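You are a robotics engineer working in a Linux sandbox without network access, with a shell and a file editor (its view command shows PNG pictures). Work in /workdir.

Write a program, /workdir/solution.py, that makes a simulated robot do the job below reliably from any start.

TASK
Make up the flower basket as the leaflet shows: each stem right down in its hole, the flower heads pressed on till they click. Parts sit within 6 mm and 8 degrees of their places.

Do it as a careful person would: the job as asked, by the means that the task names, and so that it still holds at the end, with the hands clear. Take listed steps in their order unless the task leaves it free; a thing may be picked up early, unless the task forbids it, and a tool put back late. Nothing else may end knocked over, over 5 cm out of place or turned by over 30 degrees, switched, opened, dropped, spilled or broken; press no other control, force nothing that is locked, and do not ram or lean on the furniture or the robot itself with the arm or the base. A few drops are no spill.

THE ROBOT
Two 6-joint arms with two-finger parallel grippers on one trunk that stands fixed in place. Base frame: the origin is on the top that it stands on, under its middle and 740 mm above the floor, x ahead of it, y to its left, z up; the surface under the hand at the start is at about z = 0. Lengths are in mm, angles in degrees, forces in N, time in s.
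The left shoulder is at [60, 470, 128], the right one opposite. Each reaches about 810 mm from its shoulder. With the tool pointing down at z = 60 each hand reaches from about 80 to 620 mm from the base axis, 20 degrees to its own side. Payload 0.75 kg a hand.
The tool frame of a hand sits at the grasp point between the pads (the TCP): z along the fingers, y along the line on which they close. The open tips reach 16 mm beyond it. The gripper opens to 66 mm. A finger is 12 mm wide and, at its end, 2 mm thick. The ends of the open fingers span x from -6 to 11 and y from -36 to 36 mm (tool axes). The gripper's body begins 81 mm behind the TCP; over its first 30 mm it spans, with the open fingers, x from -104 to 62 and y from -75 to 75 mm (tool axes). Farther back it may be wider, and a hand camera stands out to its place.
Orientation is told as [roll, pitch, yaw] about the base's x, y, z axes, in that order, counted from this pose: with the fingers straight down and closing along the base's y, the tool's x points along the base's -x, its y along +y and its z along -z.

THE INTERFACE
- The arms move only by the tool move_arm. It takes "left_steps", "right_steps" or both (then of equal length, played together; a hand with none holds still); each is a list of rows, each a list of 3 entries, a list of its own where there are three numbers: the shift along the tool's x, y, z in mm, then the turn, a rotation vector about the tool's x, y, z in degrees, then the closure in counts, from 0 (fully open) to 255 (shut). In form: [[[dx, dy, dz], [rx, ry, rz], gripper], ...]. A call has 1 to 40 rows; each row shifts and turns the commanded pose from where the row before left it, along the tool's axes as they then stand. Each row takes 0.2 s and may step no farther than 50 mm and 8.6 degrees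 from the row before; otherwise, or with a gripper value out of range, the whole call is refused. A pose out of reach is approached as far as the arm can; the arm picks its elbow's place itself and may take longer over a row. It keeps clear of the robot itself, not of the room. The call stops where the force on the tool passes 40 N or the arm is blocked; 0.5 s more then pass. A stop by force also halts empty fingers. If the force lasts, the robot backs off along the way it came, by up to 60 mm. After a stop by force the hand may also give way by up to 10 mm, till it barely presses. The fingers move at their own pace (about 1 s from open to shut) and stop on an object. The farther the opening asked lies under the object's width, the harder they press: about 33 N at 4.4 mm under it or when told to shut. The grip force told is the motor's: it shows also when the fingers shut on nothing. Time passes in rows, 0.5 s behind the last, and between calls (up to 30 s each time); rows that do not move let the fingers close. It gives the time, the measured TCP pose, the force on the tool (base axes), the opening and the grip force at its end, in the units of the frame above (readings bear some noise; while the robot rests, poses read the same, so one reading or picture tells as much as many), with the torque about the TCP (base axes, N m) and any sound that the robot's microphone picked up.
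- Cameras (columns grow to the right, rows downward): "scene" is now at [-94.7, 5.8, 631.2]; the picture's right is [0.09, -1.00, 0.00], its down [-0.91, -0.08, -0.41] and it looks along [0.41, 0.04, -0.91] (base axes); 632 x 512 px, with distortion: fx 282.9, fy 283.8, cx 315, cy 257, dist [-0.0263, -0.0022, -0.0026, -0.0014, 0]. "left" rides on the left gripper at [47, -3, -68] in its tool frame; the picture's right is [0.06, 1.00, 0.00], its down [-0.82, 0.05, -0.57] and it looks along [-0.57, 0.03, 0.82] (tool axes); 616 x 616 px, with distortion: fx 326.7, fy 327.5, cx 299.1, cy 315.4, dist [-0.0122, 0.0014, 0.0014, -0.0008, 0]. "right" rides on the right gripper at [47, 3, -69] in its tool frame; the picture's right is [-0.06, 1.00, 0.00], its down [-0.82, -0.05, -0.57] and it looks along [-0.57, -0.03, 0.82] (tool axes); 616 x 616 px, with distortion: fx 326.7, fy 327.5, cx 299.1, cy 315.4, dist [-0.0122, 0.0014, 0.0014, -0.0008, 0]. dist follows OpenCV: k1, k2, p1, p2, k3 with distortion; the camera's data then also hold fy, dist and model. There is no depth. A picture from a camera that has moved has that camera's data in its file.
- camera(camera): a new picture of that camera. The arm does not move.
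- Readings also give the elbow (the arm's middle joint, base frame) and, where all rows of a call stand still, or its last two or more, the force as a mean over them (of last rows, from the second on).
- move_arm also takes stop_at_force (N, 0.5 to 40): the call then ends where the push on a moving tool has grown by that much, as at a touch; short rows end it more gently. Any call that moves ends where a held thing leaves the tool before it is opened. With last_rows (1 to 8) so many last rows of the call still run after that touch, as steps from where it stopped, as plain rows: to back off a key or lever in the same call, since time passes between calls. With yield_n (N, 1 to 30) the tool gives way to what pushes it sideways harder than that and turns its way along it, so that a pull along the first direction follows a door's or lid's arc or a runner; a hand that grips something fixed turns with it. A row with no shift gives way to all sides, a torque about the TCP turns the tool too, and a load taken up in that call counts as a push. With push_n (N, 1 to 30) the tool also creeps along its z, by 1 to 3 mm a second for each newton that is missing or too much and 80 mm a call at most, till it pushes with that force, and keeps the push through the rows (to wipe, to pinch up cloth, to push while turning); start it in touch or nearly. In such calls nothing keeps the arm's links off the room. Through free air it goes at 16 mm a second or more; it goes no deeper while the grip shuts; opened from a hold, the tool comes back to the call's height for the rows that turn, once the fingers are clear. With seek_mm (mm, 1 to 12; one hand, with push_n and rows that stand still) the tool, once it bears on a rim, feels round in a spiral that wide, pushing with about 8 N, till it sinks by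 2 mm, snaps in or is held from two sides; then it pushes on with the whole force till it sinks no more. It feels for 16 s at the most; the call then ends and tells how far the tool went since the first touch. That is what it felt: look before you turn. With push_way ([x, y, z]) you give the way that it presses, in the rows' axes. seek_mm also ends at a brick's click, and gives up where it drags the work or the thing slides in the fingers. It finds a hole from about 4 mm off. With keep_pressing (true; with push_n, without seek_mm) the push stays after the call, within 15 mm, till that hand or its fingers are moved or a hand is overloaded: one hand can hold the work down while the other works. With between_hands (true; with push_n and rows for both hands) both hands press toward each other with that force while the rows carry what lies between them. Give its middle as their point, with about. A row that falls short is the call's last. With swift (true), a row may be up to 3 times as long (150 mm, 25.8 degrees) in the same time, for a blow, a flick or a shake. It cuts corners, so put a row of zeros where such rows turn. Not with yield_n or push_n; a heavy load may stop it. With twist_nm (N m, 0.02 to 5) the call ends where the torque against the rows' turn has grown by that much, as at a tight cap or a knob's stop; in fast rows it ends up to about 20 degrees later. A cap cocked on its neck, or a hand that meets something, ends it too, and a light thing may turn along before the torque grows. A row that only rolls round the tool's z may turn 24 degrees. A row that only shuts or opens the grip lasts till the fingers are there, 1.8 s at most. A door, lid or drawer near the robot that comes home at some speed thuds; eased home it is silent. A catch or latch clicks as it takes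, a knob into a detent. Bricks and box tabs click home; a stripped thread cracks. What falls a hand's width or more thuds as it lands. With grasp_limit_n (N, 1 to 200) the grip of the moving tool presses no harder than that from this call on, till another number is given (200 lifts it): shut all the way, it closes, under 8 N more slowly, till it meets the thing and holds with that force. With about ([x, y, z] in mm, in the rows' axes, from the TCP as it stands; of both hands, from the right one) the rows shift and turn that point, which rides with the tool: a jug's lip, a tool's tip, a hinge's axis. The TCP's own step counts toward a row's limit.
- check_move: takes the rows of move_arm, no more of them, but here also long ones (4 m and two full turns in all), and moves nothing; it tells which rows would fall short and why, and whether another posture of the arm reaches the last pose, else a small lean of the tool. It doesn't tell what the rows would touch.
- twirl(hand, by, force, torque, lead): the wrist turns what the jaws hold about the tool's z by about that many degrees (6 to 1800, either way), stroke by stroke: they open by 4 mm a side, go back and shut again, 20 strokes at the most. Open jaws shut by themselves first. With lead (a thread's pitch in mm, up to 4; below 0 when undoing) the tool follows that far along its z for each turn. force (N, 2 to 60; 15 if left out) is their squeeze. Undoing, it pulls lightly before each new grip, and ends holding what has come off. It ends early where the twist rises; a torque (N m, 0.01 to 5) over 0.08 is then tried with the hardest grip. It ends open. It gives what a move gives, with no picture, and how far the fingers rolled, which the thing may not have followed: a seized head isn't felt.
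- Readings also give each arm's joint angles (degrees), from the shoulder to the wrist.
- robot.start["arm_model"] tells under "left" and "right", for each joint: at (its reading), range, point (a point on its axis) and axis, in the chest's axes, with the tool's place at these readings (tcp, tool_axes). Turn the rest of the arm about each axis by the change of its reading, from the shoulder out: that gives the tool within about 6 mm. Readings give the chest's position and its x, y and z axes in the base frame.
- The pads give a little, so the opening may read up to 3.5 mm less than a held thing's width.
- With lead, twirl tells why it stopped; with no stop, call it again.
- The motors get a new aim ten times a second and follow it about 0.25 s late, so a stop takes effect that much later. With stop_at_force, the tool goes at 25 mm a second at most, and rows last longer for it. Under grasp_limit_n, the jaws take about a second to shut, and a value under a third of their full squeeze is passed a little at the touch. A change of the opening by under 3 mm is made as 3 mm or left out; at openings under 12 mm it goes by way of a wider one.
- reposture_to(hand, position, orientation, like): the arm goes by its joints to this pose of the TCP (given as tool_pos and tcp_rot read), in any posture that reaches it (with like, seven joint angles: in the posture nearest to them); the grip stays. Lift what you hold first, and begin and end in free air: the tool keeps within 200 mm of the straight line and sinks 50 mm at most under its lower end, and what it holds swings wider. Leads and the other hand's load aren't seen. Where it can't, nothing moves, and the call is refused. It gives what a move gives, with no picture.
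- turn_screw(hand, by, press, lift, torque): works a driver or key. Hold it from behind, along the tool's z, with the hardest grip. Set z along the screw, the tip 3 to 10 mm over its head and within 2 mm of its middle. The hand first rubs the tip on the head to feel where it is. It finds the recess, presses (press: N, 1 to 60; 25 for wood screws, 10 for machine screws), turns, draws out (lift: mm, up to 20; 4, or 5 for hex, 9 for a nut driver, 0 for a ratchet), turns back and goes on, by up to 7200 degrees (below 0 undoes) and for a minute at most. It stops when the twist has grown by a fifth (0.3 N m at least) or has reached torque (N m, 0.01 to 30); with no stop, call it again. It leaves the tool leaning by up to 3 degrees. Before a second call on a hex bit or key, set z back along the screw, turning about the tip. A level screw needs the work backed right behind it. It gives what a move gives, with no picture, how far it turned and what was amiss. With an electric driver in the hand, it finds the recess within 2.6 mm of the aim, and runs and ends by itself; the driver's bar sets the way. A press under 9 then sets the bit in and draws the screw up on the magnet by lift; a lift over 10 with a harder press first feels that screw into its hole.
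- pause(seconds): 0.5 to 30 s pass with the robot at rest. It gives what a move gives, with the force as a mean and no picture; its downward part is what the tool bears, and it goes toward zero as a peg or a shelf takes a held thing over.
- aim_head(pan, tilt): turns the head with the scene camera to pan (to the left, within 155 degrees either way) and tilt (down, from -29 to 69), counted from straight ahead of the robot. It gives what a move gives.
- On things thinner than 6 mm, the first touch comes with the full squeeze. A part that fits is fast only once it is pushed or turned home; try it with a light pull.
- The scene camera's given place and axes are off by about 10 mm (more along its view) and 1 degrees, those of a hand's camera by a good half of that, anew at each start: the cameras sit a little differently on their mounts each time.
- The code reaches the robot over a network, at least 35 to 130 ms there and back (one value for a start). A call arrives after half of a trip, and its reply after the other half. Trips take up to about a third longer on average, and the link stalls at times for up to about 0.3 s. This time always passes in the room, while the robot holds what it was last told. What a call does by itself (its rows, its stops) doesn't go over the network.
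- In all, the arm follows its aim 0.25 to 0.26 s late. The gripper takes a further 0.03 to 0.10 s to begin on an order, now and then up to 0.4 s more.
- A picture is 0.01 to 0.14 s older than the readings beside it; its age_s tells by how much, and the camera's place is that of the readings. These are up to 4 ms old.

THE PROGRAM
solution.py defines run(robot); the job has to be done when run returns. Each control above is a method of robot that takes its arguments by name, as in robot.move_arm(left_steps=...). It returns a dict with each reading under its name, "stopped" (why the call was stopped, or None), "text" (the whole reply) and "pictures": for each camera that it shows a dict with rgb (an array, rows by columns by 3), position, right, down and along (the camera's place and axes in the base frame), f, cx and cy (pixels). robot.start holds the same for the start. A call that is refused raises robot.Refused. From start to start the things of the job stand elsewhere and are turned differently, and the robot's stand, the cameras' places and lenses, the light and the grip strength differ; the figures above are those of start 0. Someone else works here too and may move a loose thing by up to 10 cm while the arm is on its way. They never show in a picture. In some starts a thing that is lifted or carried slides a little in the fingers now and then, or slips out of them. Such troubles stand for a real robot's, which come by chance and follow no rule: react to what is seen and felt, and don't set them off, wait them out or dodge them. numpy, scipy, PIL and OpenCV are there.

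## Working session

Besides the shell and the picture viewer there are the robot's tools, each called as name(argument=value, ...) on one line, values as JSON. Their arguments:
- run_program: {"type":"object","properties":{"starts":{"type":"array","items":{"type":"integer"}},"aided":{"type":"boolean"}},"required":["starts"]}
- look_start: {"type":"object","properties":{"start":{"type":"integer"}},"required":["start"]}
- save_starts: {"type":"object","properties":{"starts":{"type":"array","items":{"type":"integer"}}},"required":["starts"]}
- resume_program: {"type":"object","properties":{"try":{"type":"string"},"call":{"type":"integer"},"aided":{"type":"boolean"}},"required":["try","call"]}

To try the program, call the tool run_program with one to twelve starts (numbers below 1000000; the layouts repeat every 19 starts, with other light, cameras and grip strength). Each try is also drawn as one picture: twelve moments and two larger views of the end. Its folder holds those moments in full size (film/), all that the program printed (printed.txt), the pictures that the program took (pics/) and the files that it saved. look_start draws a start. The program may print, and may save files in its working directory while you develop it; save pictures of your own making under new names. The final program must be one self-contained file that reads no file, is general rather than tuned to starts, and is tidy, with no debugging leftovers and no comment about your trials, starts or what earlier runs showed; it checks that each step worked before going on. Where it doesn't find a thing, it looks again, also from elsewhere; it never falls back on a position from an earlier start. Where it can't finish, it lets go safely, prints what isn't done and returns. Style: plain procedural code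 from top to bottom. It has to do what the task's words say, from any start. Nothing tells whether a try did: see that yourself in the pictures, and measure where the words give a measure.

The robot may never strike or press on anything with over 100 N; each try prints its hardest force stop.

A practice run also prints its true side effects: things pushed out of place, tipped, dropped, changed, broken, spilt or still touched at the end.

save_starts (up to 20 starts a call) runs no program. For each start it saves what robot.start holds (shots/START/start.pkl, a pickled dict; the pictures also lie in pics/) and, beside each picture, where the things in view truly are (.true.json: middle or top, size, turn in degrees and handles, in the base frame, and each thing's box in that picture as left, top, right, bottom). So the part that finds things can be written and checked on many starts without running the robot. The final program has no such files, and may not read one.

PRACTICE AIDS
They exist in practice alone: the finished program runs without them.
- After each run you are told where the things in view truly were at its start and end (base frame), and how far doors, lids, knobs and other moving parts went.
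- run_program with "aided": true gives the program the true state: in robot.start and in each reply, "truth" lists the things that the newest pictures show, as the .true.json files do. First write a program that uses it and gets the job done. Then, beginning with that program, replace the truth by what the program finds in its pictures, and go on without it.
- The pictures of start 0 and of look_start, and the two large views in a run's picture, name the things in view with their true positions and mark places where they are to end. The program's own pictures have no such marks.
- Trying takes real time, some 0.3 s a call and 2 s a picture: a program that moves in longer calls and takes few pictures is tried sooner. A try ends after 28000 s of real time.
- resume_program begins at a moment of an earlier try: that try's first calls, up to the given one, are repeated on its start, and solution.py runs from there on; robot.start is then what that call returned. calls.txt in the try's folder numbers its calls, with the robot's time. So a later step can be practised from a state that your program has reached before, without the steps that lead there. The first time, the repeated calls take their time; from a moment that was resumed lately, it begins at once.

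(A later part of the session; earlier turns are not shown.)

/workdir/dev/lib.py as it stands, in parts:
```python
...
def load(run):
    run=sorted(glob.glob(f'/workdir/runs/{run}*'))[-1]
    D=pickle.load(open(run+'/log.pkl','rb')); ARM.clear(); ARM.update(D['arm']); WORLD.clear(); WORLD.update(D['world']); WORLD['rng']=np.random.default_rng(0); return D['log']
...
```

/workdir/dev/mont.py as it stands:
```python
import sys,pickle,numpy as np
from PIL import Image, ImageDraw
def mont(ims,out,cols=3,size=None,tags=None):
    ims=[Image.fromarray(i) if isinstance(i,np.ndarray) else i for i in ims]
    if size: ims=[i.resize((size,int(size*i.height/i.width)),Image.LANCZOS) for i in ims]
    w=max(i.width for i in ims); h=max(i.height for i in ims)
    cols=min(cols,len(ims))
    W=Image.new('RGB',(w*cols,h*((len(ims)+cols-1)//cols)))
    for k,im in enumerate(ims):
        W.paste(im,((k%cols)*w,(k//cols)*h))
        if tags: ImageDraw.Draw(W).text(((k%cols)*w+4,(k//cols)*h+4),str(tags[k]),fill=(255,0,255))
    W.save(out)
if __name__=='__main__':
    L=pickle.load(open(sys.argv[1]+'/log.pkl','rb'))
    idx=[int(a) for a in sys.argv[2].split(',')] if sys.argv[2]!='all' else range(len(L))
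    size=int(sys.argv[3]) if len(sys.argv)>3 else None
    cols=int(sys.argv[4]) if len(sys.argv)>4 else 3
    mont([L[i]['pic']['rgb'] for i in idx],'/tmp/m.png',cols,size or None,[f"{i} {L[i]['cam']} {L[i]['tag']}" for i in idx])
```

run_program(starts=[0,1,3,4,5,6,7,9,10,11], aided=true)

```text
start 0: the program ran to its end; ended at 57 s after 50 calls; force stops 0; side effects: none; picture: runs/018_start0/film.png
truly, at the start (base frame, mm): foam-filled basket middle [270.0, 28.0, 31.0], turned 157.0 degrees; short stem middle [262.0, -143.0, 44.0], turned -84.0 degrees; long stem middle [320.0, -137.0, 59.0], turned -84.0 degrees; leaf sprig middle [453.0, -177.0, 10.0], turned -153.0 degrees; short stem middle [267.0, -198.0, 44.0], turned -84.0 degrees; long stem middle [325.0, -192.0, 59.0], turned -84.0 degrees; leaf sprig middle [336.0, -301.0, 48.0], turned -84.0 degrees; short stem middle [273.0, -252.0, 44.0], turned -84.0 degrees; long stem middle [330.0, -247.0, 59.0], turned -84.0 degrees; leaf sprig middle [388.0, -241.0, 48.0], turned -84.0 degrees; lily middle [382.0, -187.0, 89.0], turned -84.0 degrees; cosmos head middle [289.0, 359.0, 17.0], turned -94.0 degrees; pompom head middle [363.0, 353.0, 24.0], turned -94.0 degrees; cosmos head middle [284.0, 289.0, 17.0], turned -94.0 degrees; pompom head middle [357.0, 283.0, 24.0], turned -94.0 degrees; cosmos head middle [278.0, 219.0, 17.0], turned -94.0 degrees
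truly, at the end (base frame, mm): foam-filled basket middle [270.0, 28.0, 31.0], turned 157.0 degrees; short stem middle [262.0, -143.0, 44.0], turned -84.0 degrees; long stem middle [320.0, -137.0, 59.0], turned -84.0 degrees; leaf sprig middle [453.0, -177.0, 10.0], turned -153.0 degrees; short stem middle [267.0, -198.0, 44.0], turned -84.0 degrees; long stem middle [325.0, -192.0, 59.0], turned -84.0 degrees; leaf sprig middle [336.0, -301.0, 48.0], turned -84.0 degrees; short stem middle [273.0, -252.0, 44.0], turned -84.0 degrees; long stem middle [330.0, -247.0, 59.0], turned -84.0 degrees; leaf sprig middle [388.0, -241.0, 48.0], turned -84.0 degrees; lily middle [382.0, -187.0, 89.0], turned -84.0 degrees; cosmos head middle [289.0, 359.0, 17.0], turned -94.0 degrees; pompom head middle [363.0, 353.0, 24.0], turned -94.0 degrees; cosmos head middle [284.0, 289.0, 17.0], turned -94.0 degrees; pompom head middle [357.0, 283.0, 24.0], turned -94.0 degrees; cosmos head middle [278.0, 219.0, 17.0], turned -94.0 degrees

start 1: the program ran to its end; ended at 57 s after 48 calls; force stops 0; side effects: none; picture: runs/018_start1/film.png
truly, at the start (base frame, mm): foam-filled basket middle [274.0, -11.0, 31.0], turned -86.0 degrees; short stem middle [227.0, -191.0, 44.0], turned -106.0 degrees; long stem middle [282.0, -207.0, 59.0], turned -106.0 degrees; leaf sprig middle [181.0, -349.0, 48.0], turned -106.0 degrees; short stem middle [211.0, -244.0, 44.0], turned -106.0 degrees; long stem middle [267.0, -260.0, 59.0], turned -106.0 degrees; leaf sprig middle [237.0, -366.0, 48.0], turned -106.0 degrees; short stem middle [196.0, -297.0, 44.0], turned -106.0 degrees; long stem middle [252.0, -313.0, 59.0], turned -106.0 degrees; leaf sprig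 middle [320.0, -361.0, 50.0], turned 75.0 degrees; lily middle [341.0, -193.0, 12.0], turned 67.0 degrees; cosmos head middle [225.0, 295.0, 17.0], turned -93.0 degrees; pompom head middle [299.0, 291.0, 24.0], turned -93.0 degrees; cosmos head middle [221.0, 226.0, 17.0], turned -93.0 degrees; pompom head middle [295.0, 221.0, 24.0], turned -93.0 degrees; cosmos head middle [217.0, 156.0, 17.0], turned -93.0 degrees
truly, at the end (base frame, mm): foam-filled basket middle [274.0, -11.0, 31.0], turned -86.0 degrees; short stem middle [227.0, -191.0, 44.0], turned -106.0 degrees; long stem middle [282.0, -207.0, 59.0], turned -106.0 degrees; leaf sprig middle [181.0, -349.0, 48.0], turned -106.0 degrees; short stem middle [211.0, -244.0, 44.0], turned -106.0 degrees; long stem middle [267.0, -260.0, 59.0], turned -106.0 degrees; leaf sprig middle [237.0, -366.0, 48.0], turned -106.0 degrees; short stem middle [196.0, -297.0, 44.0], turned -106.0 degrees; long stem middle [252.0, -313.0, 59.0], turned -106.0 degrees; leaf sprig middle [320.0, -361.0, 50.0], turned 75.0 degrees; lily middle [341.0, -193.0, 12.0], turned 67.0 degrees; cosmos head middle [225.0, 295.0, 17.0], turned -93.0 degrees; pompom head middle [299.0, 291.0, 24.0], turned -93.0 degrees; cosmos head middle [221.0, 226.0, 17.0], turned -93.0 degrees; pompom head middle [295.0, 221.0, 24.0], turned -93.0 degrees; cosmos head middle [217.0, 156.0, 17.0], turned -93.0 degrees

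start 3: the program ran to its end; ended at 59 s after 52 calls; force stops 0; side effects: none; picture: runs/018_start3/film.png
truly, at the start (base frame, mm): foam-filled basket middle [327.0, 48.0, 31.0], turned -88.0 degrees; short stem middle [268.0, -131.0, 44.0], turned -92.0 degrees; long stem middle [326.0, -132.0, 59.0], turned -92.0 degrees; leaf sprig middle [263.0, -296.0, 48.0], turned -92.0 degrees; short stem middle [266.0, -186.0, 44.0], turned -92.0 degrees; long stem middle [324.0, -187.0, 59.0], turned -92.0 degrees; leaf sprig middle [436.0, -298.0, 10.0], turned 140.0 degrees; short stem middle [265.0, -241.0, 44.0], turned -92.0 degrees; long stem middle [323.0, -242.0, 59.0], turned -92.0 degrees; leaf sprig middle [306.0, -312.0, 50.0], turned 173.0 degrees; lily middle [381.0, -189.0, 89.0], turned -91.0 degrees; cosmos head middle [290.0, 335.0, 17.0], turned -89.0 degrees; pompom head middle [364.0, 337.0, 24.0], turned -89.0 degrees; cosmos head middle [291.0, 265.0, 17.0], turned -89.0 degrees; pompom head middle [365.0, 267.0, 24.0], turned -89.0 degrees; cosmos head middle [293.0, 195.0, 17.0], turned -89.0 degrees
truly, at the end (base frame, mm): foam-filled basket middle [327.0, 48.0, 31.0], turned -88.0 degrees; short stem middle [268.0, -131.0, 44.0], turned -92.0 degrees; long stem middle [326.0, -132.0, 59.0], turned -92.0 degrees; leaf sprig middle [263.0, -296.0, 48.0], turned -92.0 degrees; short stem middle [266.0, -186.0, 44.0], turned -92.0 degrees; long stem middle [324.0, -187.0, 59.0], turned -92.0 degrees; leaf sprig middle [436.0, -298.0, 10.0], turned 140.0 degrees; short stem middle [265.0, -241.0, 44.0], turned -92.0 degrees; long stem middle [323.0, -242.0, 59.0], turned -92.0 degrees; leaf sprig middle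 [306.0, -312.0, 50.0], turned 173.0 degrees; lily middle [381.0, -189.0, 89.0], turned -91.0 degrees; cosmos head middle [290.0, 335.0, 17.0], turned -89.0 degrees; pompom head middle [364.0, 337.0, 24.0], turned -89.0 degrees; cosmos head middle [291.0, 265.0, 17.0], turned -89.0 degrees; pompom head middle [365.0, 267.0, 24.0], turned -89.0 degrees; cosmos head middle [293.0, 195.0, 17.0], turned -89.0 degrees

start 4: the program ran to its end; ended at 58 s after 52 calls; force stops 0; side effects: none; picture: runs/018_start4/film.png
truly, at the start (base frame, mm): foam-filled basket middle [323.0, 31.0, 31.0], turned -89.0 degrees; short stem middle [267.0, -132.0, 44.0], turned -90.0 degrees; long stem middle [325.0, -132.0, 59.0], turned -90.0 degrees; leaf sprig middle [248.0, -291.0, 50.0], turned -62.0 degrees; short stem middle [267.0, -187.0, 44.0], turned -90.0 degrees; long stem middle [325.0, -187.0, 59.0], turned -90.0 degrees; leaf sprig middle [325.0, -297.0, 48.0], turned -90.0 degrees; short stem middle [267.0, -242.0, 44.0], turned -90.0 degrees; long stem middle [325.0, -242.0, 59.0], turned -90.0 degrees; leaf sprig middle [419.0, -327.0, 10.0], turned 158.0 degrees; lily middle [396.0, -28.0, 12.0], turned 142.0 degrees; cosmos head middle [280.0, 347.0, 17.0], turned -85.0 degrees; pompom head middle [353.0, 354.0, 24.0], turned -85.0 degrees; cosmos head middle [286.0, 277.0, 17.0], turned -85.0 degrees; pompom head middle [360.0, 284.0, 24.0], turned -85.0 degrees; cosmos head middle [293.0, 207.0, 17.0], turned -85.0 degrees
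truly, at the end (base frame, mm): foam-filled basket middle [323.0, 31.0, 31.0], turned -89.0 degrees; short stem middle [267.0, -132.0, 44.0], turned -90.0 degrees; long stem middle [325.0, -132.0, 59.0], turned -90.0 degrees; leaf sprig middle [248.0, -291.0, 50.0], turned -62.0 degrees; short stem middle [267.0, -187.0, 44.0], turned -90.0 degrees; long stem middle [325.0, -187.0, 59.0], turned -90.0 degrees; leaf sprig middle [325.0, -297.0, 48.0], turned -90.0 degrees; short stem middle [267.0, -242.0, 44.0], turned -90.0 degrees; long stem middle [325.0, -242.0, 59.0], turned -90.0 degrees; leaf sprig middle [419.0, -327.0, 10.0], turned 158.0 degrees; lily middle [396.0, -28.0, 12.0], turned 142.0 degrees; cosmos head middle [280.0, 347.0, 17.0], turned -85.0 degrees; pompom head middle [353.0, 354.0, 24.0], turned -85.0 degrees; cosmos head middle [286.0, 277.0, 17.0], turned -85.0 degrees; pompom head middle [360.0, 284.0, 24.0], turned -85.0 degrees; cosmos head middle [293.0, 207.0, 17.0], turned -85.0 degrees

start 5: the program ran to its end; ended at 55 s after 50 calls; force stops 0; side effects: none; picture: runs/018_start5/film.png
truly, at the start (base frame, mm): foam-filled basket middle [327.0, 31.0, 31.0], turned 77.0 degrees; short stem middle [260.0, -140.0, 44.0], turned -84.0 degrees; long stem middle [318.0, -134.0, 59.0], turned -84.0 degrees; leaf sprig middle [278.0, -304.0, 48.0], turned -84.0 degrees; short stem middle [266.0, -195.0, 44.0], turned -84.0 degrees; long stem middle [324.0, -189.0, 59.0], turned -84.0 degrees; leaf sprig middle [514.0, -125.0, 10.0], turned -143.0 degrees; short stem middle [272.0, -249.0, 44.0], turned -84.0 degrees; long stem middle [330.0, -243.0, 59.0], turned -84.0 degrees; leaf sprig middle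 [336.0, -298.0, 48.0], turned -8.0 degrees; lily middle [381.0, -183.0, 89.0], turned -84.0 degrees; cosmos head middle [279.0, 345.0, 17.0], turned -84.0 degrees; pompom head middle [353.0, 352.0, 24.0], turned -84.0 degrees; cosmos head middle [286.0, 275.0, 17.0], turned -84.0 degrees; pompom head middle [360.0, 282.0, 24.0], turned -84.0 degrees; cosmos head middle [293.0, 205.0, 17.0], turned -84.0 degrees
truly, at the end (base frame, mm): foam-filled basket middle [327.0, 31.0, 31.0], turned 77.0 degrees; short stem middle [260.0, -140.0, 44.0], turned -84.0 degrees; long stem middle [318.0, -134.0, 59.0], turned -84.0 degrees; leaf sprig middle [278.0, -304.0, 48.0], turned -84.0 degrees; short stem middle [266.0, -195.0, 44.0], turned -84.0 degrees; long stem middle [324.0, -189.0, 59.0], turned -84.0 degrees; leaf sprig middle [514.0, -125.0, 10.0], turned -143.0 degrees; short stem middle [272.0, -249.0, 44.0], turned -84.0 degrees; long stem middle [330.0, -243.0, 59.0], turned -84.0 degrees; leaf sprig middle [336.0, -298.0, 48.0], turned -8.0 degrees; lily middle [381.0, -183.0, 89.0], turned -84.0 degrees; cosmos head middle [279.0, 345.0, 17.0], turned -84.0 degrees; pompom head middle [353.0, 352.0, 24.0], turned -84.0 degrees; cosmos head middle [286.0, 275.0, 17.0], turned -84.0 degrees; pompom head middle [360.0, 282.0, 24.0], turned -84.0 degrees; cosmos head middle [293.0, 205.0, 17.0], turned -84.0 degrees

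start 6: the program ran to its end; ended at 60 s after 54 calls; force stops 0; side effects: none; picture: runs/018_start6/film.png
truly, at the start (base frame, mm): foam-filled basket middle [338.0, -6.0, 31.0], turned -92.0 degrees; short stem middle [277.0, -178.0, 44.0], turned -92.0 degrees; long stem middle [335.0, -180.0, 59.0], turned -92.0 degrees; leaf sprig middle [271.0, -343.0, 48.0], turned -92.0 degrees; short stem middle [275.0, -233.0, 44.0], turned -92.0 degrees; long stem middle [333.0, -235.0, 59.0], turned -92.0 degrees; leaf sprig middle [355.0, -517.0, 10.0], turned -109.0 degrees; short stem middle [273.0, -288.0, 44.0], turned -92.0 degrees; long stem middle [331.0, -290.0, 59.0], turned -92.0 degrees; leaf sprig middle [555.0, -232.0, 11.0], turned 128.0 degrees; lily middle [446.0, -194.0, 12.0], turned -162.0 degrees; cosmos head middle [289.0, 285.0, 17.0], turned -90.0 degrees; pompom head middle [363.0, 285.0, 24.0], turned -90.0 degrees; cosmos head middle [289.0, 215.0, 17.0], turned -90.0 degrees; pompom head middle [363.0, 215.0, 24.0], turned -90.0 degrees; cosmos head middle [289.0, 145.0, 17.0], turned -90.0 degrees
truly, at the end (base frame, mm): foam-filled basket middle [338.0, -6.0, 31.0], turned -92.0 degrees; short stem middle [277.0, -178.0, 44.0], turned -92.0 degrees; long stem middle [335.0, -180.0, 59.0], turned -92.0 degrees; leaf sprig middle [271.0, -343.0, 48.0], turned -92.0 degrees; short stem middle [275.0, -233.0, 44.0], turned -92.0 degrees; long stem middle [333.0, -235.0, 59.0], turned -92.0 degrees; leaf sprig middle [355.0, -517.0, 10.0], turned -109.0 degrees; short stem middle [273.0, -288.0, 44.0], turned -92.0 degrees; long stem middle [331.0, -290.0, 59.0], turned -92.0 degrees; leaf sprig middle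 [555.0, -232.0, 11.0], turned 128.0 degrees; lily middle [446.0, -194.0, 12.0], turned -162.0 degrees; cosmos head middle [289.0, 285.0, 17.0], turned -90.0 degrees; pompom head middle [363.0, 285.0, 24.0], turned -90.0 degrees; cosmos head middle [289.0, 215.0, 17.0], turned -90.0 degrees; pompom head middle [363.0, 215.0, 24.0], turned -90.0 degrees; cosmos head middle [289.0, 145.0, 17.0], turned -90.0 degrees

start 7: the program ran to its end; ended at 55 s after 48 calls; force stops 0; side effects: none; picture: runs/018_start7/film.png
truly, at the start (base frame, mm): foam-filled basket middle [304.0, 37.0, 31.0], turned -98.0 degrees; short stem middle [249.0, -117.0, 44.0], turned -93.0 degrees; long stem middle [306.0, -120.0, 59.0], turned -93.0 degrees; leaf sprig middle [298.0, -285.0, 48.0], turned 123.0 degrees; short stem middle [246.0, -172.0, 44.0], turned -93.0 degrees; long stem middle [304.0, -175.0, 59.0], turned -93.0 degrees; leaf sprig middle [379.0, -291.0, 50.0], turned 61.0 degrees; short stem middle [243.0, -227.0, 44.0], turned -93.0 degrees; long stem middle [301.0, -230.0, 59.0], turned -93.0 degrees; leaf sprig middle [358.0, -233.0, 48.0], turned -93.0 degrees; lily middle [360.0, -179.0, 89.0], turned -93.0 degrees; cosmos head middle [262.0, 334.0, 17.0], turned -83.0 degrees; pompom head middle [336.0, 343.0, 24.0], turned -83.0 degrees; cosmos head middle [271.0, 264.0, 17.0], turned -83.0 degrees; pompom head middle [344.0, 273.0, 24.0], turned -83.0 degrees; cosmos head middle [279.0, 195.0, 17.0], turned -83.0 degrees
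truly, at the end (base frame, mm): foam-filled basket middle [304.0, 37.0, 31.0], turned -98.0 degrees; short stem middle [249.0, -117.0, 44.0], turned -93.0 degrees; long stem middle [306.0, -120.0, 59.0], turned -93.0 degrees; leaf sprig middle [298.0, -285.0, 48.0], turned 123.0 degrees; short stem middle [246.0, -172.0, 44.0], turned -93.0 degrees; long stem middle [304.0, -175.0, 59.0], turned -93.0 degrees; leaf sprig middle [379.0, -291.0, 50.0], turned 61.0 degrees; short stem middle [243.0, -227.0, 44.0], turned -93.0 degrees; long stem middle [301.0, -230.0, 59.0], turned -93.0 degrees; leaf sprig middle [358.0, -233.0, 48.0], turned -93.0 degrees; lily middle [360.0, -179.0, 89.0], turned -93.0 degrees; cosmos head middle [262.0, 334.0, 17.0], turned -83.0 degrees; pompom head middle [336.0, 343.0, 24.0], turned -83.0 degrees; cosmos head middle [271.0, 264.0, 17.0], turned -83.0 degrees; pompom head middle [344.0, 273.0, 24.0], turned -83.0 degrees; cosmos head middle [279.0, 195.0, 17.0], turned -83.0 degrees

start 9: the program ran to its end; ended at 56 s after 50 calls; force stops 0; side effects: none; picture: runs/018_start9/film.png
truly, at the start (base frame, mm): foam-filled basket middle [324.0, -83.0, 31.0], turned -97.0 degrees; short stem middle [267.0, -233.0, 44.0], turned -90.0 degrees; long stem middle [325.0, -232.0, 59.0], turned -90.0 degrees; leaf sprig middle [267.0, -397.0, 48.0], turned -90.0 degrees; short stem middle [267.0, -288.0, 44.0], turned -90.0 degrees; long stem middle [325.0, -287.0, 59.0], turned -90.0 degrees; leaf sprig middle [325.0, -397.0, 48.0], turned -90.0 degrees; short stem middle [267.0, -343.0, 44.0], turned -90.0 degrees; long stem middle [325.0, -342.0, 59.0], turned -90.0 degrees; leaf sprig middle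 [436.0, -195.0, 10.0], turned -149.0 degrees; lily middle [382.0, -288.0, 89.0], turned -90.0 degrees; cosmos head middle [285.0, 253.0, 17.0], turned -92.0 degrees; pompom head middle [359.0, 250.0, 24.0], turned -92.0 degrees; cosmos head middle [282.0, 183.0, 17.0], turned -92.0 degrees; pompom head middle [356.0, 180.0, 24.0], turned -92.0 degrees; cosmos head middle [279.0, 113.0, 17.0], turned -92.0 degrees
truly, at the end (base frame, mm): foam-filled basket middle [324.0, -83.0, 31.0], turned -97.0 degrees; short stem middle [267.0, -233.0, 44.0], turned -90.0 degrees; long stem middle [325.0, -232.0, 59.0], turned -90.0 degrees; leaf sprig middle [267.0, -397.0, 48.0], turned -90.0 degrees; short stem middle [267.0, -288.0, 44.0], turned -90.0 degrees; long stem middle [325.0, -287.0, 59.0], turned -90.0 degrees; leaf sprig middle [325.0, -397.0, 48.0], turned -90.0 degrees; short stem middle [267.0, -343.0, 44.0], turned -90.0 degrees; long stem middle [325.0, -342.0, 59.0], turned -90.0 degrees; leaf sprig middle [436.0, -195.0, 10.0], turned -149.0 degrees; lily middle [382.0, -288.0, 89.0], turned -90.0 degrees; cosmos head middle [285.0, 253.0, 17.0], turned -92.0 degrees; pompom head middle [359.0, 250.0, 24.0], turned -92.0 degrees; cosmos head middle [282.0, 183.0, 17.0], turned -92.0 degrees; pompom head middle [356.0, 180.0, 24.0], turned -92.0 degrees; cosmos head middle [279.0, 113.0, 17.0], turned -92.0 degrees

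start 10: the program ran to its end; ended at 56 s after 48 calls; force stops 0; side effects: none; picture: runs/018_start10/film.png
truly, at the start (base frame, mm): foam-filled basket middle [266.0, 9.0, 31.0], turned -106.0 degrees; short stem middle [203.0, -137.0, 44.0], turned -91.0 degrees; long stem middle [261.0, -138.0, 59.0], turned -91.0 degrees; leaf sprig middle [199.0, -302.0, 48.0], turned -91.0 degrees; short stem middle [202.0, -192.0, 44.0], turned -91.0 degrees; long stem middle [260.0, -193.0, 59.0], turned -91.0 degrees; leaf sprig middle [257.0, -303.0, 48.0], turned -91.0 degrees; short stem middle [201.0, -247.0, 44.0], turned -91.0 degrees; long stem middle [259.0, -248.0, 59.0], turned -91.0 degrees; leaf sprig middle [345.0, -336.0, 10.0], turned -48.0 degrees; lily middle [317.0, -195.0, 89.0], turned -91.0 degrees; cosmos head middle [213.0, 328.0, 17.0], turned -80.0 degrees; pompom head middle [286.0, 341.0, 24.0], turned -80.0 degrees; cosmos head middle [226.0, 259.0, 17.0], turned -80.0 degrees; pompom head middle [299.0, 272.0, 24.0], turned -80.0 degrees; cosmos head middle [239.0, 190.0, 17.0], turned -80.0 degrees
truly, at the end (base frame, mm): foam-filled basket middle [266.0, 9.0, 31.0], turned -106.0 degrees; short stem middle [203.0, -137.0, 44.0], turned -91.0 degrees; long stem middle [261.0, -138.0, 59.0], turned -91.0 degrees; leaf sprig middle [199.0, -302.0, 48.0], turned -91.0 degrees; short stem middle [202.0, -192.0, 44.0], turned -91.0 degrees; long stem middle [260.0, -193.0, 59.0], turned -91.0 degrees; leaf sprig middle [257.0, -303.0, 48.0], turned -91.0 degrees; short stem middle [201.0, -247.0, 44.0], turned -91.0 degrees; long stem middle [259.0, -248.0, 59.0], turned -91.0 degrees; leaf sprig middle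 [345.0, -336.0, 10.0], turned -48.0 degrees; lily middle [317.0, -195.0, 89.0], turned -91.0 degrees; cosmos head middle [213.0, 328.0, 17.0], turned -80.0 degrees; pompom head middle [286.0, 341.0, 24.0], turned -80.0 degrees; cosmos head middle [226.0, 259.0, 17.0], turned -80.0 degrees; pompom head middle [299.0, 272.0, 24.0], turned -80.0 degrees; cosmos head middle [239.0, 190.0, 17.0], turned -80.0 degrees

start 11: the program ran to its end; ended at 53 s after 48 calls; force stops 0; side effects: none; picture: runs/018_start11/film.png
truly, at the start (base frame, mm): foam-filled basket middle [302.0, -75.0, 31.0], turned 100.0 degrees; short stem middle [253.0, -235.0, 44.0], turned -81.0 degrees; long stem middle [311.0, -225.0, 59.0], turned -81.0 degrees; leaf sprig middle [431.0, -404.0, 10.0], turned 154.0 degrees; short stem middle [262.0, -289.0, 44.0], turned -81.0 degrees; long stem middle [319.0, -280.0, 59.0], turned -81.0 degrees; leaf sprig middle [337.0, -388.0, 48.0], turned -81.0 degrees; short stem middle [271.0, -343.0, 44.0], turned -81.0 degrees; long stem middle [328.0, -334.0, 59.0], turned -81.0 degrees; leaf sprig middle [385.0, -325.0, 48.0], turned -81.0 degrees; lily middle [376.0, -271.0, 89.0], turned -81.0 degrees; cosmos head middle [277.0, 226.0, 17.0], turned -86.0 degrees; pompom head middle [350.0, 231.0, 24.0], turned -86.0 degrees; cosmos head middle [281.0, 156.0, 17.0], turned -86.0 degrees; pompom head middle [355.0, 161.0, 24.0], turned -86.0 degrees; cosmos head middle [285.0, 86.0, 17.0], turned -86.0 degrees
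truly, at the end (base frame, mm): foam-filled basket middle [302.0, -75.0, 31.0], turned 100.0 degrees; short stem middle [253.0, -235.0, 44.0], turned -81.0 degrees; long stem middle [311.0, -225.0, 59.0], turned -81.0 degrees; leaf sprig middle [431.0, -404.0, 10.0], turned 154.0 degrees; short stem middle [262.0, -289.0, 44.0], turned -81.0 degrees; long stem middle [319.0, -280.0, 59.0], turned -81.0 degrees; leaf sprig middle [337.0, -388.0, 48.0], turned -81.0 degrees; short stem middle [271.0, -343.0, 44.0], turned -81.0 degrees; long stem middle [328.0, -334.0, 59.0], turned -81.0 degrees; leaf sprig middle [385.0, -325.0, 48.0], turned -81.0 degrees; lily middle [376.0, -271.0, 89.0], turned -81.0 degrees; cosmos head middle [277.0, 226.0, 17.0], turned -86.0 degrees; pompom head middle [350.0, 231.0, 24.0], turned -86.0 degrees; cosmos head middle [281.0, 156.0, 17.0], turned -86.0 degrees; pompom head middle [355.0, 161.0, 24.0], turned -86.0 degrees; cosmos head middle [285.0, 86.0, 17.0], turned -86.0 degrees
```

run_program(starts=[14,15,16,17,18], aided=true)

```text
start 14: the program ran to its end; ended at 64 s after 56 calls; force stops 0; side effects: none; picture: runs/019_start14/film.png
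truly, at the start (base frame, mm): foam-filled basket middle [302.0, 32.0, 31.0], turned -84.0 degrees; short stem middle [267.0, -133.0, 44.0], turned -90.0 degrees; long stem middle [325.0, -132.0, 59.0], turned -90.0 degrees; leaf sprig middle [250.0, -297.0, 44.0], turned 77.0 degrees; short stem middle [267.0, -188.0, 44.0], turned -90.0 degrees; long stem middle [325.0, -187.0, 59.0], turned -90.0 degrees; leaf sprig middle [352.0, -318.0, 50.0], turned -40.0 degrees; short stem middle [267.0, -243.0, 44.0], turned -90.0 degrees; long stem middle [325.0, -242.0, 59.0], turned -90.0 degrees; leaf sprig middle [438.0, -74.0, 10.0], turned -31.0 degrees; lily middle [425.0, -155.0, 12.0], turned -168.0 degrees; cosmos head middle [264.0, 360.0, 17.0], turned -87.0 degrees; pompom head middle [338.0, 364.0, 24.0], turned -87.0 degrees; cosmos head middle [269.0, 290.0, 17.0], turned -87.0 degrees; pompom head middle [342.0, 294.0, 24.0], turned -87.0 degrees; cosmos head middle [273.0, 220.0, 17.0], turned -87.0 degrees
truly, at the end (base frame, mm): foam-filled basket middle [206.0, 25.0, 31.0], turned -82.0 degrees; short stem middle [267.0, -133.0, 44.0], turned -90.0 degrees; long stem middle [325.0, -132.0, 59.0], turned -90.0 degrees; leaf sprig middle [250.0, -297.0, 44.0], turned 77.0 degrees; short stem middle [267.0, -188.0, 44.0], turned -90.0 degrees; long stem middle [325.0, -187.0, 59.0], turned -90.0 degrees; leaf sprig middle [352.0, -318.0, 50.0], turned -40.0 degrees; short stem middle [267.0, -243.0, 44.0], turned -90.0 degrees; long stem middle [325.0, -242.0, 59.0], turned -90.0 degrees; leaf sprig middle [438.0, -74.0, 10.0], turned -31.0 degrees; lily middle [425.0, -155.0, 12.0], turned -168.0 degrees; cosmos head middle [264.0, 360.0, 17.0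], turned -87.0 degrees; pompom head middle [338.0, 364.0, 24.0], turned -87.0 degrees; cosmos head middle [269.0, 290.0, 17.0], turned -87.0 degrees; pompom head middle [342.0, 294.0, 24.0], turned -87.0 degrees; cosmos head middle [273.0, 220.0, 17.0], turned -87.0 degrees

start 15: the program ran to its end; ended at 60 s after 52 calls; force stops 0; side effects: none; picture: runs/019_start15/film.png
truly, at the start (base frame, mm): foam-filled basket middle [293.0, 26.0, 31.0], turned 110.0 degrees; short stem middle [276.0, -133.0, 44.0], turned -88.0 degrees; long stem middle [334.0, -131.0, 59.0], turned -88.0 degrees; leaf sprig middle [299.0, -328.0, 50.0], turned 148.0 degrees; short stem middle [278.0, -188.0, 44.0], turned -88.0 degrees; long stem middle [336.0, -186.0, 59.0], turned -88.0 degrees; leaf sprig middle [434.0, -319.0, 10.0], turned -46.0 degrees; short stem middle [280.0, -243.0, 44.0], turned -88.0 degrees; long stem middle [338.0, -241.0, 59.0], turned -88.0 degrees; leaf sprig middle [396.0, -239.0, 48.0], turned -88.0 degrees; lily middle [394.0, -185.0, 89.0], turned -88.0 degrees; cosmos head middle [261.0, 336.0, 17.0], turned -86.0 degrees; pompom head middle [335.0, 341.0, 24.0], turned -86.0 degrees; cosmos head middle [266.0, 267.0, 17.0], turned -86.0 degrees; pompom head middle [339.0, 272.0, 24.0], turned -86.0 degrees; cosmos head middle [270.0, 197.0, 17.0], turned -86.0 degrees
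truly, at the end (base frame, mm): foam-filled basket middle [293.0, 26.0, 31.0], turned 110.0 degrees; short stem middle [276.0, -133.0, 44.0], turned -88.0 degrees; long stem middle [334.0, -131.0, 59.0], turned -88.0 degrees; leaf sprig middle [299.0, -328.0, 50.0], turned 148.0 degrees; short stem middle [278.0, -188.0, 44.0], turned -88.0 degrees; long stem middle [336.0, -186.0, 59.0], turned -88.0 degrees; leaf sprig middle [434.0, -319.0, 10.0], turned -46.0 degrees; short stem middle [280.0, -243.0, 44.0], turned -88.0 degrees; long stem middle [338.0, -241.0, 59.0], turned -88.0 degrees; leaf sprig middle [396.0, -239.0, 48.0], turned -88.0 degrees; lily middle [394.0, -185.0, 89.0], turned -88.0 degrees; cosmos head middle [261.0, 336.0, 17.0], turned -86.0 degrees; pompom head middle [335.0, 341.0, 24.0], turned -86.0 degrees; cosmos head middle [266.0, 267.0, 17.0], turned -86.0 degrees; pompom head middle [339.0, 272.0, 24.0], turned -86.0 degrees; cosmos head middle [270.0, 197.0, 17.0], turned -86.0 degrees

start 16: the program ran to its end; ended at 56 s after 50 calls; force stops 0; side effects: none; picture: runs/019_start16/film.png
truly, at the start (base frame, mm): foam-filled basket middle [286.0, -74.0, 31.0], turned -26.0 degrees; short stem middle [202.0, -230.0, 44.0], turned -87.0 degrees; long stem middle [260.0, -227.0, 59.0], turned -87.0 degrees; leaf sprig middle [200.0, -390.0, 50.0], turned -119.0 degrees; short stem middle [205.0, -285.0, 44.0], turned -87.0 degrees; long stem middle [263.0, -282.0, 59.0], turned -87.0 degrees; leaf sprig middle [332.0, -395.0, 44.0], turned -13.0 degrees; short stem middle [208.0, -340.0, 44.0], turned -87.0 degrees; long stem middle [266.0, -337.0, 59.0], turned -87.0 degrees; leaf sprig middle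 [350.0, -179.0, 10.0], turned 44.0 degrees; lily middle [320.0, -279.0, 89.0], turned -87.0 degrees; cosmos head middle [234.0, 240.0, 17.0], turned -94.0 degrees; pompom head middle [307.0, 235.0, 24.0], turned -94.0 degrees; cosmos head middle [229.0, 170.0, 17.0], turned -94.0 degrees; pompom head middle [303.0, 165.0, 24.0], turned -94.0 degrees; cosmos head middle [225.0, 100.0, 17.0], turned -94.0 degrees
truly, at the end (base frame, mm): foam-filled basket middle [286.0, -74.0, 31.0], turned -26.0 degrees; short stem middle [202.0, -230.0, 44.0], turned -87.0 degrees; long stem middle [260.0, -227.0, 59.0], turned -87.0 degrees; leaf sprig middle [200.0, -390.0, 50.0], turned -119.0 degrees; short stem middle [205.0, -285.0, 44.0], turned -87.0 degrees; long stem middle [263.0, -282.0, 59.0], turned -87.0 degrees; leaf sprig middle [332.0, -395.0, 44.0], turned -13.0 degrees; short stem middle [208.0, -340.0, 44.0], turned -87.0 degrees; long stem middle [266.0, -337.0, 59.0], turned -87.0 degrees; leaf sprig middle [350.0, -179.0, 10.0], turned 44.0 degrees; lily middle [320.0, -279.0, 89.0], turned -87.0 degrees; cosmos head middle [234.0, 240.0, 17.0], turned -94.0 degrees; pompom head middle [307.0, 235.0, 24.0], turned -94.0 degrees; cosmos head middle [229.0, 170.0, 17.0], turned -94.0 degrees; pompom head middle [303.0, 165.0, 24.0], turned -94.0 degrees; cosmos head middle [225.0, 100.0, 17.0], turned -94.0 degrees

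start 17: the program ran to its end; ended at 57 s after 50 calls; force stops 0; side effects: none; picture: runs/019_start17/film.png
truly, at the start (base frame, mm): foam-filled basket middle [272.0, 20.0, 31.0], turned -107.0 degrees; short stem middle [267.0, -132.0, 44.0], turned -90.0 degrees; long stem middle [325.0, -132.0, 59.0], turned -90.0 degrees; leaf sprig middle [195.0, -300.0, 10.0], turned 35.0 degrees; short stem middle [267.0, -187.0, 44.0], turned -90.0 degrees; long stem middle [325.0, -187.0, 59.0], turned -90.0 degrees; leaf sprig middle [325.0, -297.0, 48.0], turned -90.0 degrees; short stem middle [267.0, -242.0, 44.0], turned -90.0 degrees; long stem middle [325.0, -242.0, 59.0], turned -90.0 degrees; leaf sprig middle [472.0, -236.0, 44.0], turned 131.0 degrees; lily middle [382.0, -188.0, 89.0], turned -90.0 degrees; cosmos head middle [253.0, 326.0, 17.0], turned -83.0 degrees; pompom head middle [326.0, 335.0, 24.0], turned -83.0 degrees; cosmos head middle [261.0, 256.0, 17.0], turned -83.0 degrees; pompom head middle [335.0, 265.0, 24.0], turned -83.0 degrees; cosmos head middle [269.0, 187.0, 17.0], turned -83.0 degrees
truly, at the end (base frame, mm): foam-filled basket middle [272.0, 20.0, 31.0], turned -107.0 degrees; short stem middle [267.0, -132.0, 44.0], turned -90.0 degrees; long stem middle [325.0, -132.0, 59.0], turned -90.0 degrees; leaf sprig middle [195.0, -300.0, 10.0], turned 35.0 degrees; short stem middle [267.0, -187.0, 44.0], turned -90.0 degrees; long stem middle [325.0, -187.0, 59.0], turned -90.0 degrees; leaf sprig middle [325.0, -297.0, 48.0], turned -90.0 degrees; short stem middle [267.0, -242.0, 44.0], turned -90.0 degrees; long stem middle [325.0, -242.0, 59.0], turned -90.0 degrees; leaf sprig middle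 [472.0, -236.0, 44.0], turned 131.0 degrees; lily middle [382.0, -188.0, 89.0], turned -90.0 degrees; cosmos head middle [253.0, 326.0, 17.0], turned -83.0 degrees; pompom head middle [326.0, 335.0, 24.0], turned -83.0 degrees; cosmos head middle [261.0, 256.0, 17.0], turned -83.0 degrees; pompom head middle [335.0, 265.0, 24.0], turned -83.0 degrees; cosmos head middle [269.0, 187.0, 17.0], turned -83.0 degrees

start 18: the program crashed; ended at 33 s after 31 calls; force stops 0; side effects: none; picture: runs/019_start18/film.png
truly, at the start (base frame, mm): foam-filled basket middle [283.0, 15.0, 31.0], turned -100.0 degrees; short stem middle [196.0, -127.0, 44.0], turned -92.0 degrees; long stem middle [254.0, -129.0, 59.0], turned -92.0 degrees; leaf sprig middle [380.0, -21.0, 44.0], turned -81.0 degrees; short stem middle [194.0, -182.0, 44.0], turned -92.0 degrees; long stem middle [252.0, -184.0, 59.0], turned -92.0 degrees; leaf sprig middle [283.0, -317.0, 44.0], turned -8.0 degrees; short stem middle [193.0, -237.0, 44.0], turned -92.0 degrees; long stem middle [251.0, -239.0, 59.0], turned -92.0 degrees; leaf sprig middle [350.0, -266.0, 10.0], turned -176.0 degrees; lily middle [309.0, -185.0, 89.0], turned -91.0 degrees; cosmos head middle [231.0, 326.0, 17.0], turned -87.0 degrees; pompom head middle [305.0, 331.0, 24.0], turned -87.0 degrees; cosmos head middle [235.0, 257.0, 17.0], turned -87.0 degrees; pompom head middle [309.0, 261.0, 24.0], turned -87.0 degrees; cosmos head middle [239.0, 187.0, 17.0], turned -87.0 degrees
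truly, at the end (base frame, mm): foam-filled basket middle [283.0, 15.0, 31.0], turned -100.0 degrees; short stem middle [196.0, -127.0, 44.0], turned -92.0 degrees; long stem middle [254.0, -129.0, 59.0], turned -92.0 degrees; leaf sprig middle [380.0, -21.0, 44.0], turned -81.0 degrees; short stem middle [194.0, -182.0, 44.0], turned -92.0 degrees; long stem middle [252.0, -184.0, 59.0], turned -92.0 degrees; leaf sprig middle [283.0, -317.0, 44.0], turned -8.0 degrees; short stem middle [193.0, -237.0, 44.0], turned -92.0 degrees; long stem middle [251.0, -239.0, 59.0], turned -92.0 degrees; leaf sprig middle [350.0, -266.0, 10.0], turned -176.0 degrees; lily middle [309.0, -185.0, 89.0], turned -91.0 degrees; cosmos head middle [231.0, 326.0, 17.0], turned -87.0 degrees; pompom head middle [305.0, 331.0, 24.0], turned -87.0 degrees; cosmos head middle [235.0, 257.0, 17.0], turned -87.0 degrees; pompom head middle [309.0, 261.0, 24.0], turned -87.0 degrees; cosmos head middle [239.0, 187.0, 17.0], turned -87.0 degrees
Traceback (most recent call last):
  File "solution.py", line 588, in run
    try: go(robot)
         ~~^^^^^^^
  File "solution.py", line 592, in go
    quick_calibrate(robot,B)
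    ~~~~~~~~~~~~~~~^^^^^^^^^
  File "solution.py", line 563, in quick_calibrate
    outl[hand] = finger_outline(mine)
                 ~~~~~~~~~~~~~~^^^^^^
  File "solution.py", line 484, in finger_outline
    root = max(pixels[pixels[:, 1] == far[1] + 200], key=lambda p: side * p[0])
ValueError: max() iterable argument is empty
```

```bash
cd /workdir; for d in runs/018* runs/019*; do echo $d $(head -1 $d/notes.txt | cut -c1-60) $(grep -c skip $d/notes.txt) $(grep -c '!!' $d/notes.txt); done
cat > dev/f4.py <<'E'
exec(open('dev/lib.py').read())
L=load('019_start18')
mont([e['view']['rgb'] for e in L if e['tag']!='cal'][:12],'/tmp/m.png',4,480)
E
python dev/f4.py
```

```text
runs/018_start0 cal 0.13222638766560302 [269.09 24.6 5.82] 14 [10, 10, 9 4 0
runs/018_start1 cal 0.12883056193494047 [ 275.19 -6.19 -116.47] 14 [10, 10 7 0
runs/018_start10 cal 0.10810487051705861 [269.13 12.69 -15.48] 14 [10, 10, 9 5 0
runs/018_start11 cal 0.12034921958455269 [ 309.65 -70.54 -170. ] 14 [10, 10 5 0
runs/018_start3 cal 0.11115649824280212 [326.48 43.8 1.53] 14 [10, 10, 1 5 0
runs/018_start4 cal 0.14876295086060826 [317.28 30.37 120.51] 14 [10, 10, 9 7 0
runs/018_start5 cal 0.13671250170697904 [326.12 32.21 166.83] 14 [10, 10, 1 4 0
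runs/018_start6 cal 0.12375200053610094 [ 333.91 -5.92 -122.76] 14 [10, 10 6 0
runs/018_start7 cal 0.13247114345504624 [306.92 35.67 -7.49] 13 [10, 10, 8 5 0
runs/018_start9 cal 0.12124707932359474 [326.4 -83.72 113.09] 14 [10, 10, 9 4 0
runs/019_start14 cal 0.10274311356081967 [300.04 26.82 5.45] 13 [10, 10, 9 7 0
runs/019_start15 cal 0.11048598222210063 [290.25 26.51 -39.98] 13 [10, 9, 10 5 0
runs/019_start16 cal 0.12273467794742743 [ 284.43 -76.88 -176.93] 14 [10, 10 8 0
runs/019_start17 cal 0.11540169218581417 [ 274.56 18.47 -137.41] 14 [10, 10 6 0
runs/019_start18head: cannot open 'runs/019_start18/notes.txt' for reading: No such file or directory
grep: runs/019_start18/notes.txt: No such file or directory
grep: runs/019_start18/notes.txt: No such file or directory
Traceback (most recent call last):
  File "/workdir/dev/f4.py", line 3, in <module>
    mont([e['view']['rgb'] for e in L if e['tag']!='cal'][:12],'/tmp/m.png',4,480)
    ~~~~^^^^^^^^^^^^^^^^^^^^^^^^^^^^^^^^^^^^^^^^^^^^^^^^^^^^^^^^^^^^^^^^^^^^^^^^^^
  File "/workdir/dev/mont.py", line 6, in mont
    w=max(i.width for i in ims); h=max(i.height for i in ims)
ValueError: max() iterable argument is empty
```

View /tmp/m.png

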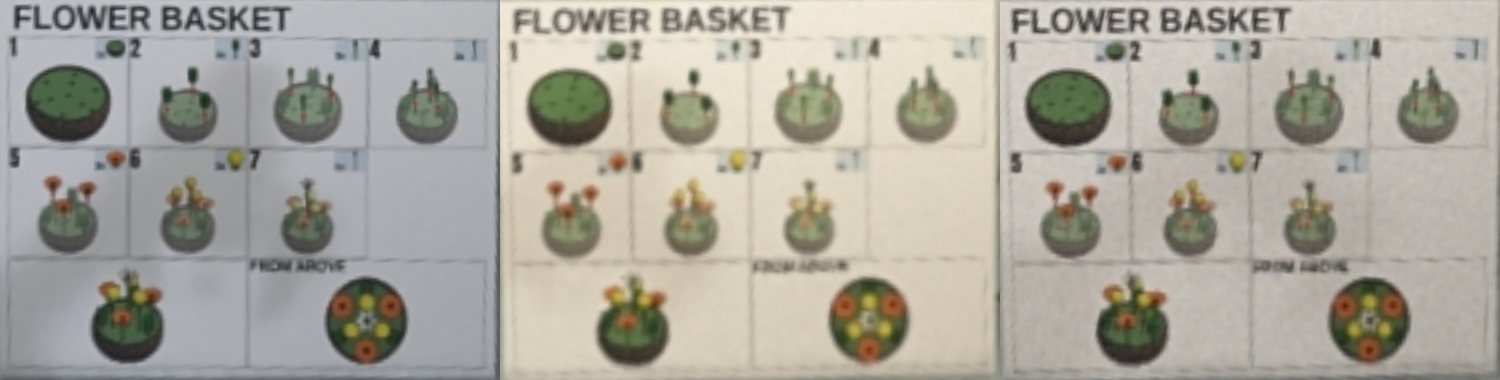

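```bash
cd /workdir; cat > dev/f4.py <<'E'
exec(open('dev/lib.py').read())
L=load('019_start18'); V=[e['view'] for e in L if e['view']['camera']=='right']
im=np.percentile([v['rgb'].mean(2) for v in V],70,axis=0); 
ims=[np.dstack([im]*3).astype(np.uint8)]
L=load('019_start14')
ims+=[e['view']['rgb'] for e in L if e['tag']!='cal'][:11]
mont(ims,'/tmp/m.png',4,450)
E
python dev/f4.py; grep skip runs/019_start16/notes.txt
```

```text
skip survey [260. 330. 280.]
skip survey [ 250. -300.  290.]
skip survey [ 380. -120.  300.]
skip close [ 126.77 -426.77  278.18]
skip close [ 195.23 -471.8   278.18]
skip close [ 251.95 -412.5   272.18]
skip close [ 307.13 -473.08  272.18]
skip survey [ 300. -260.  260.]
```

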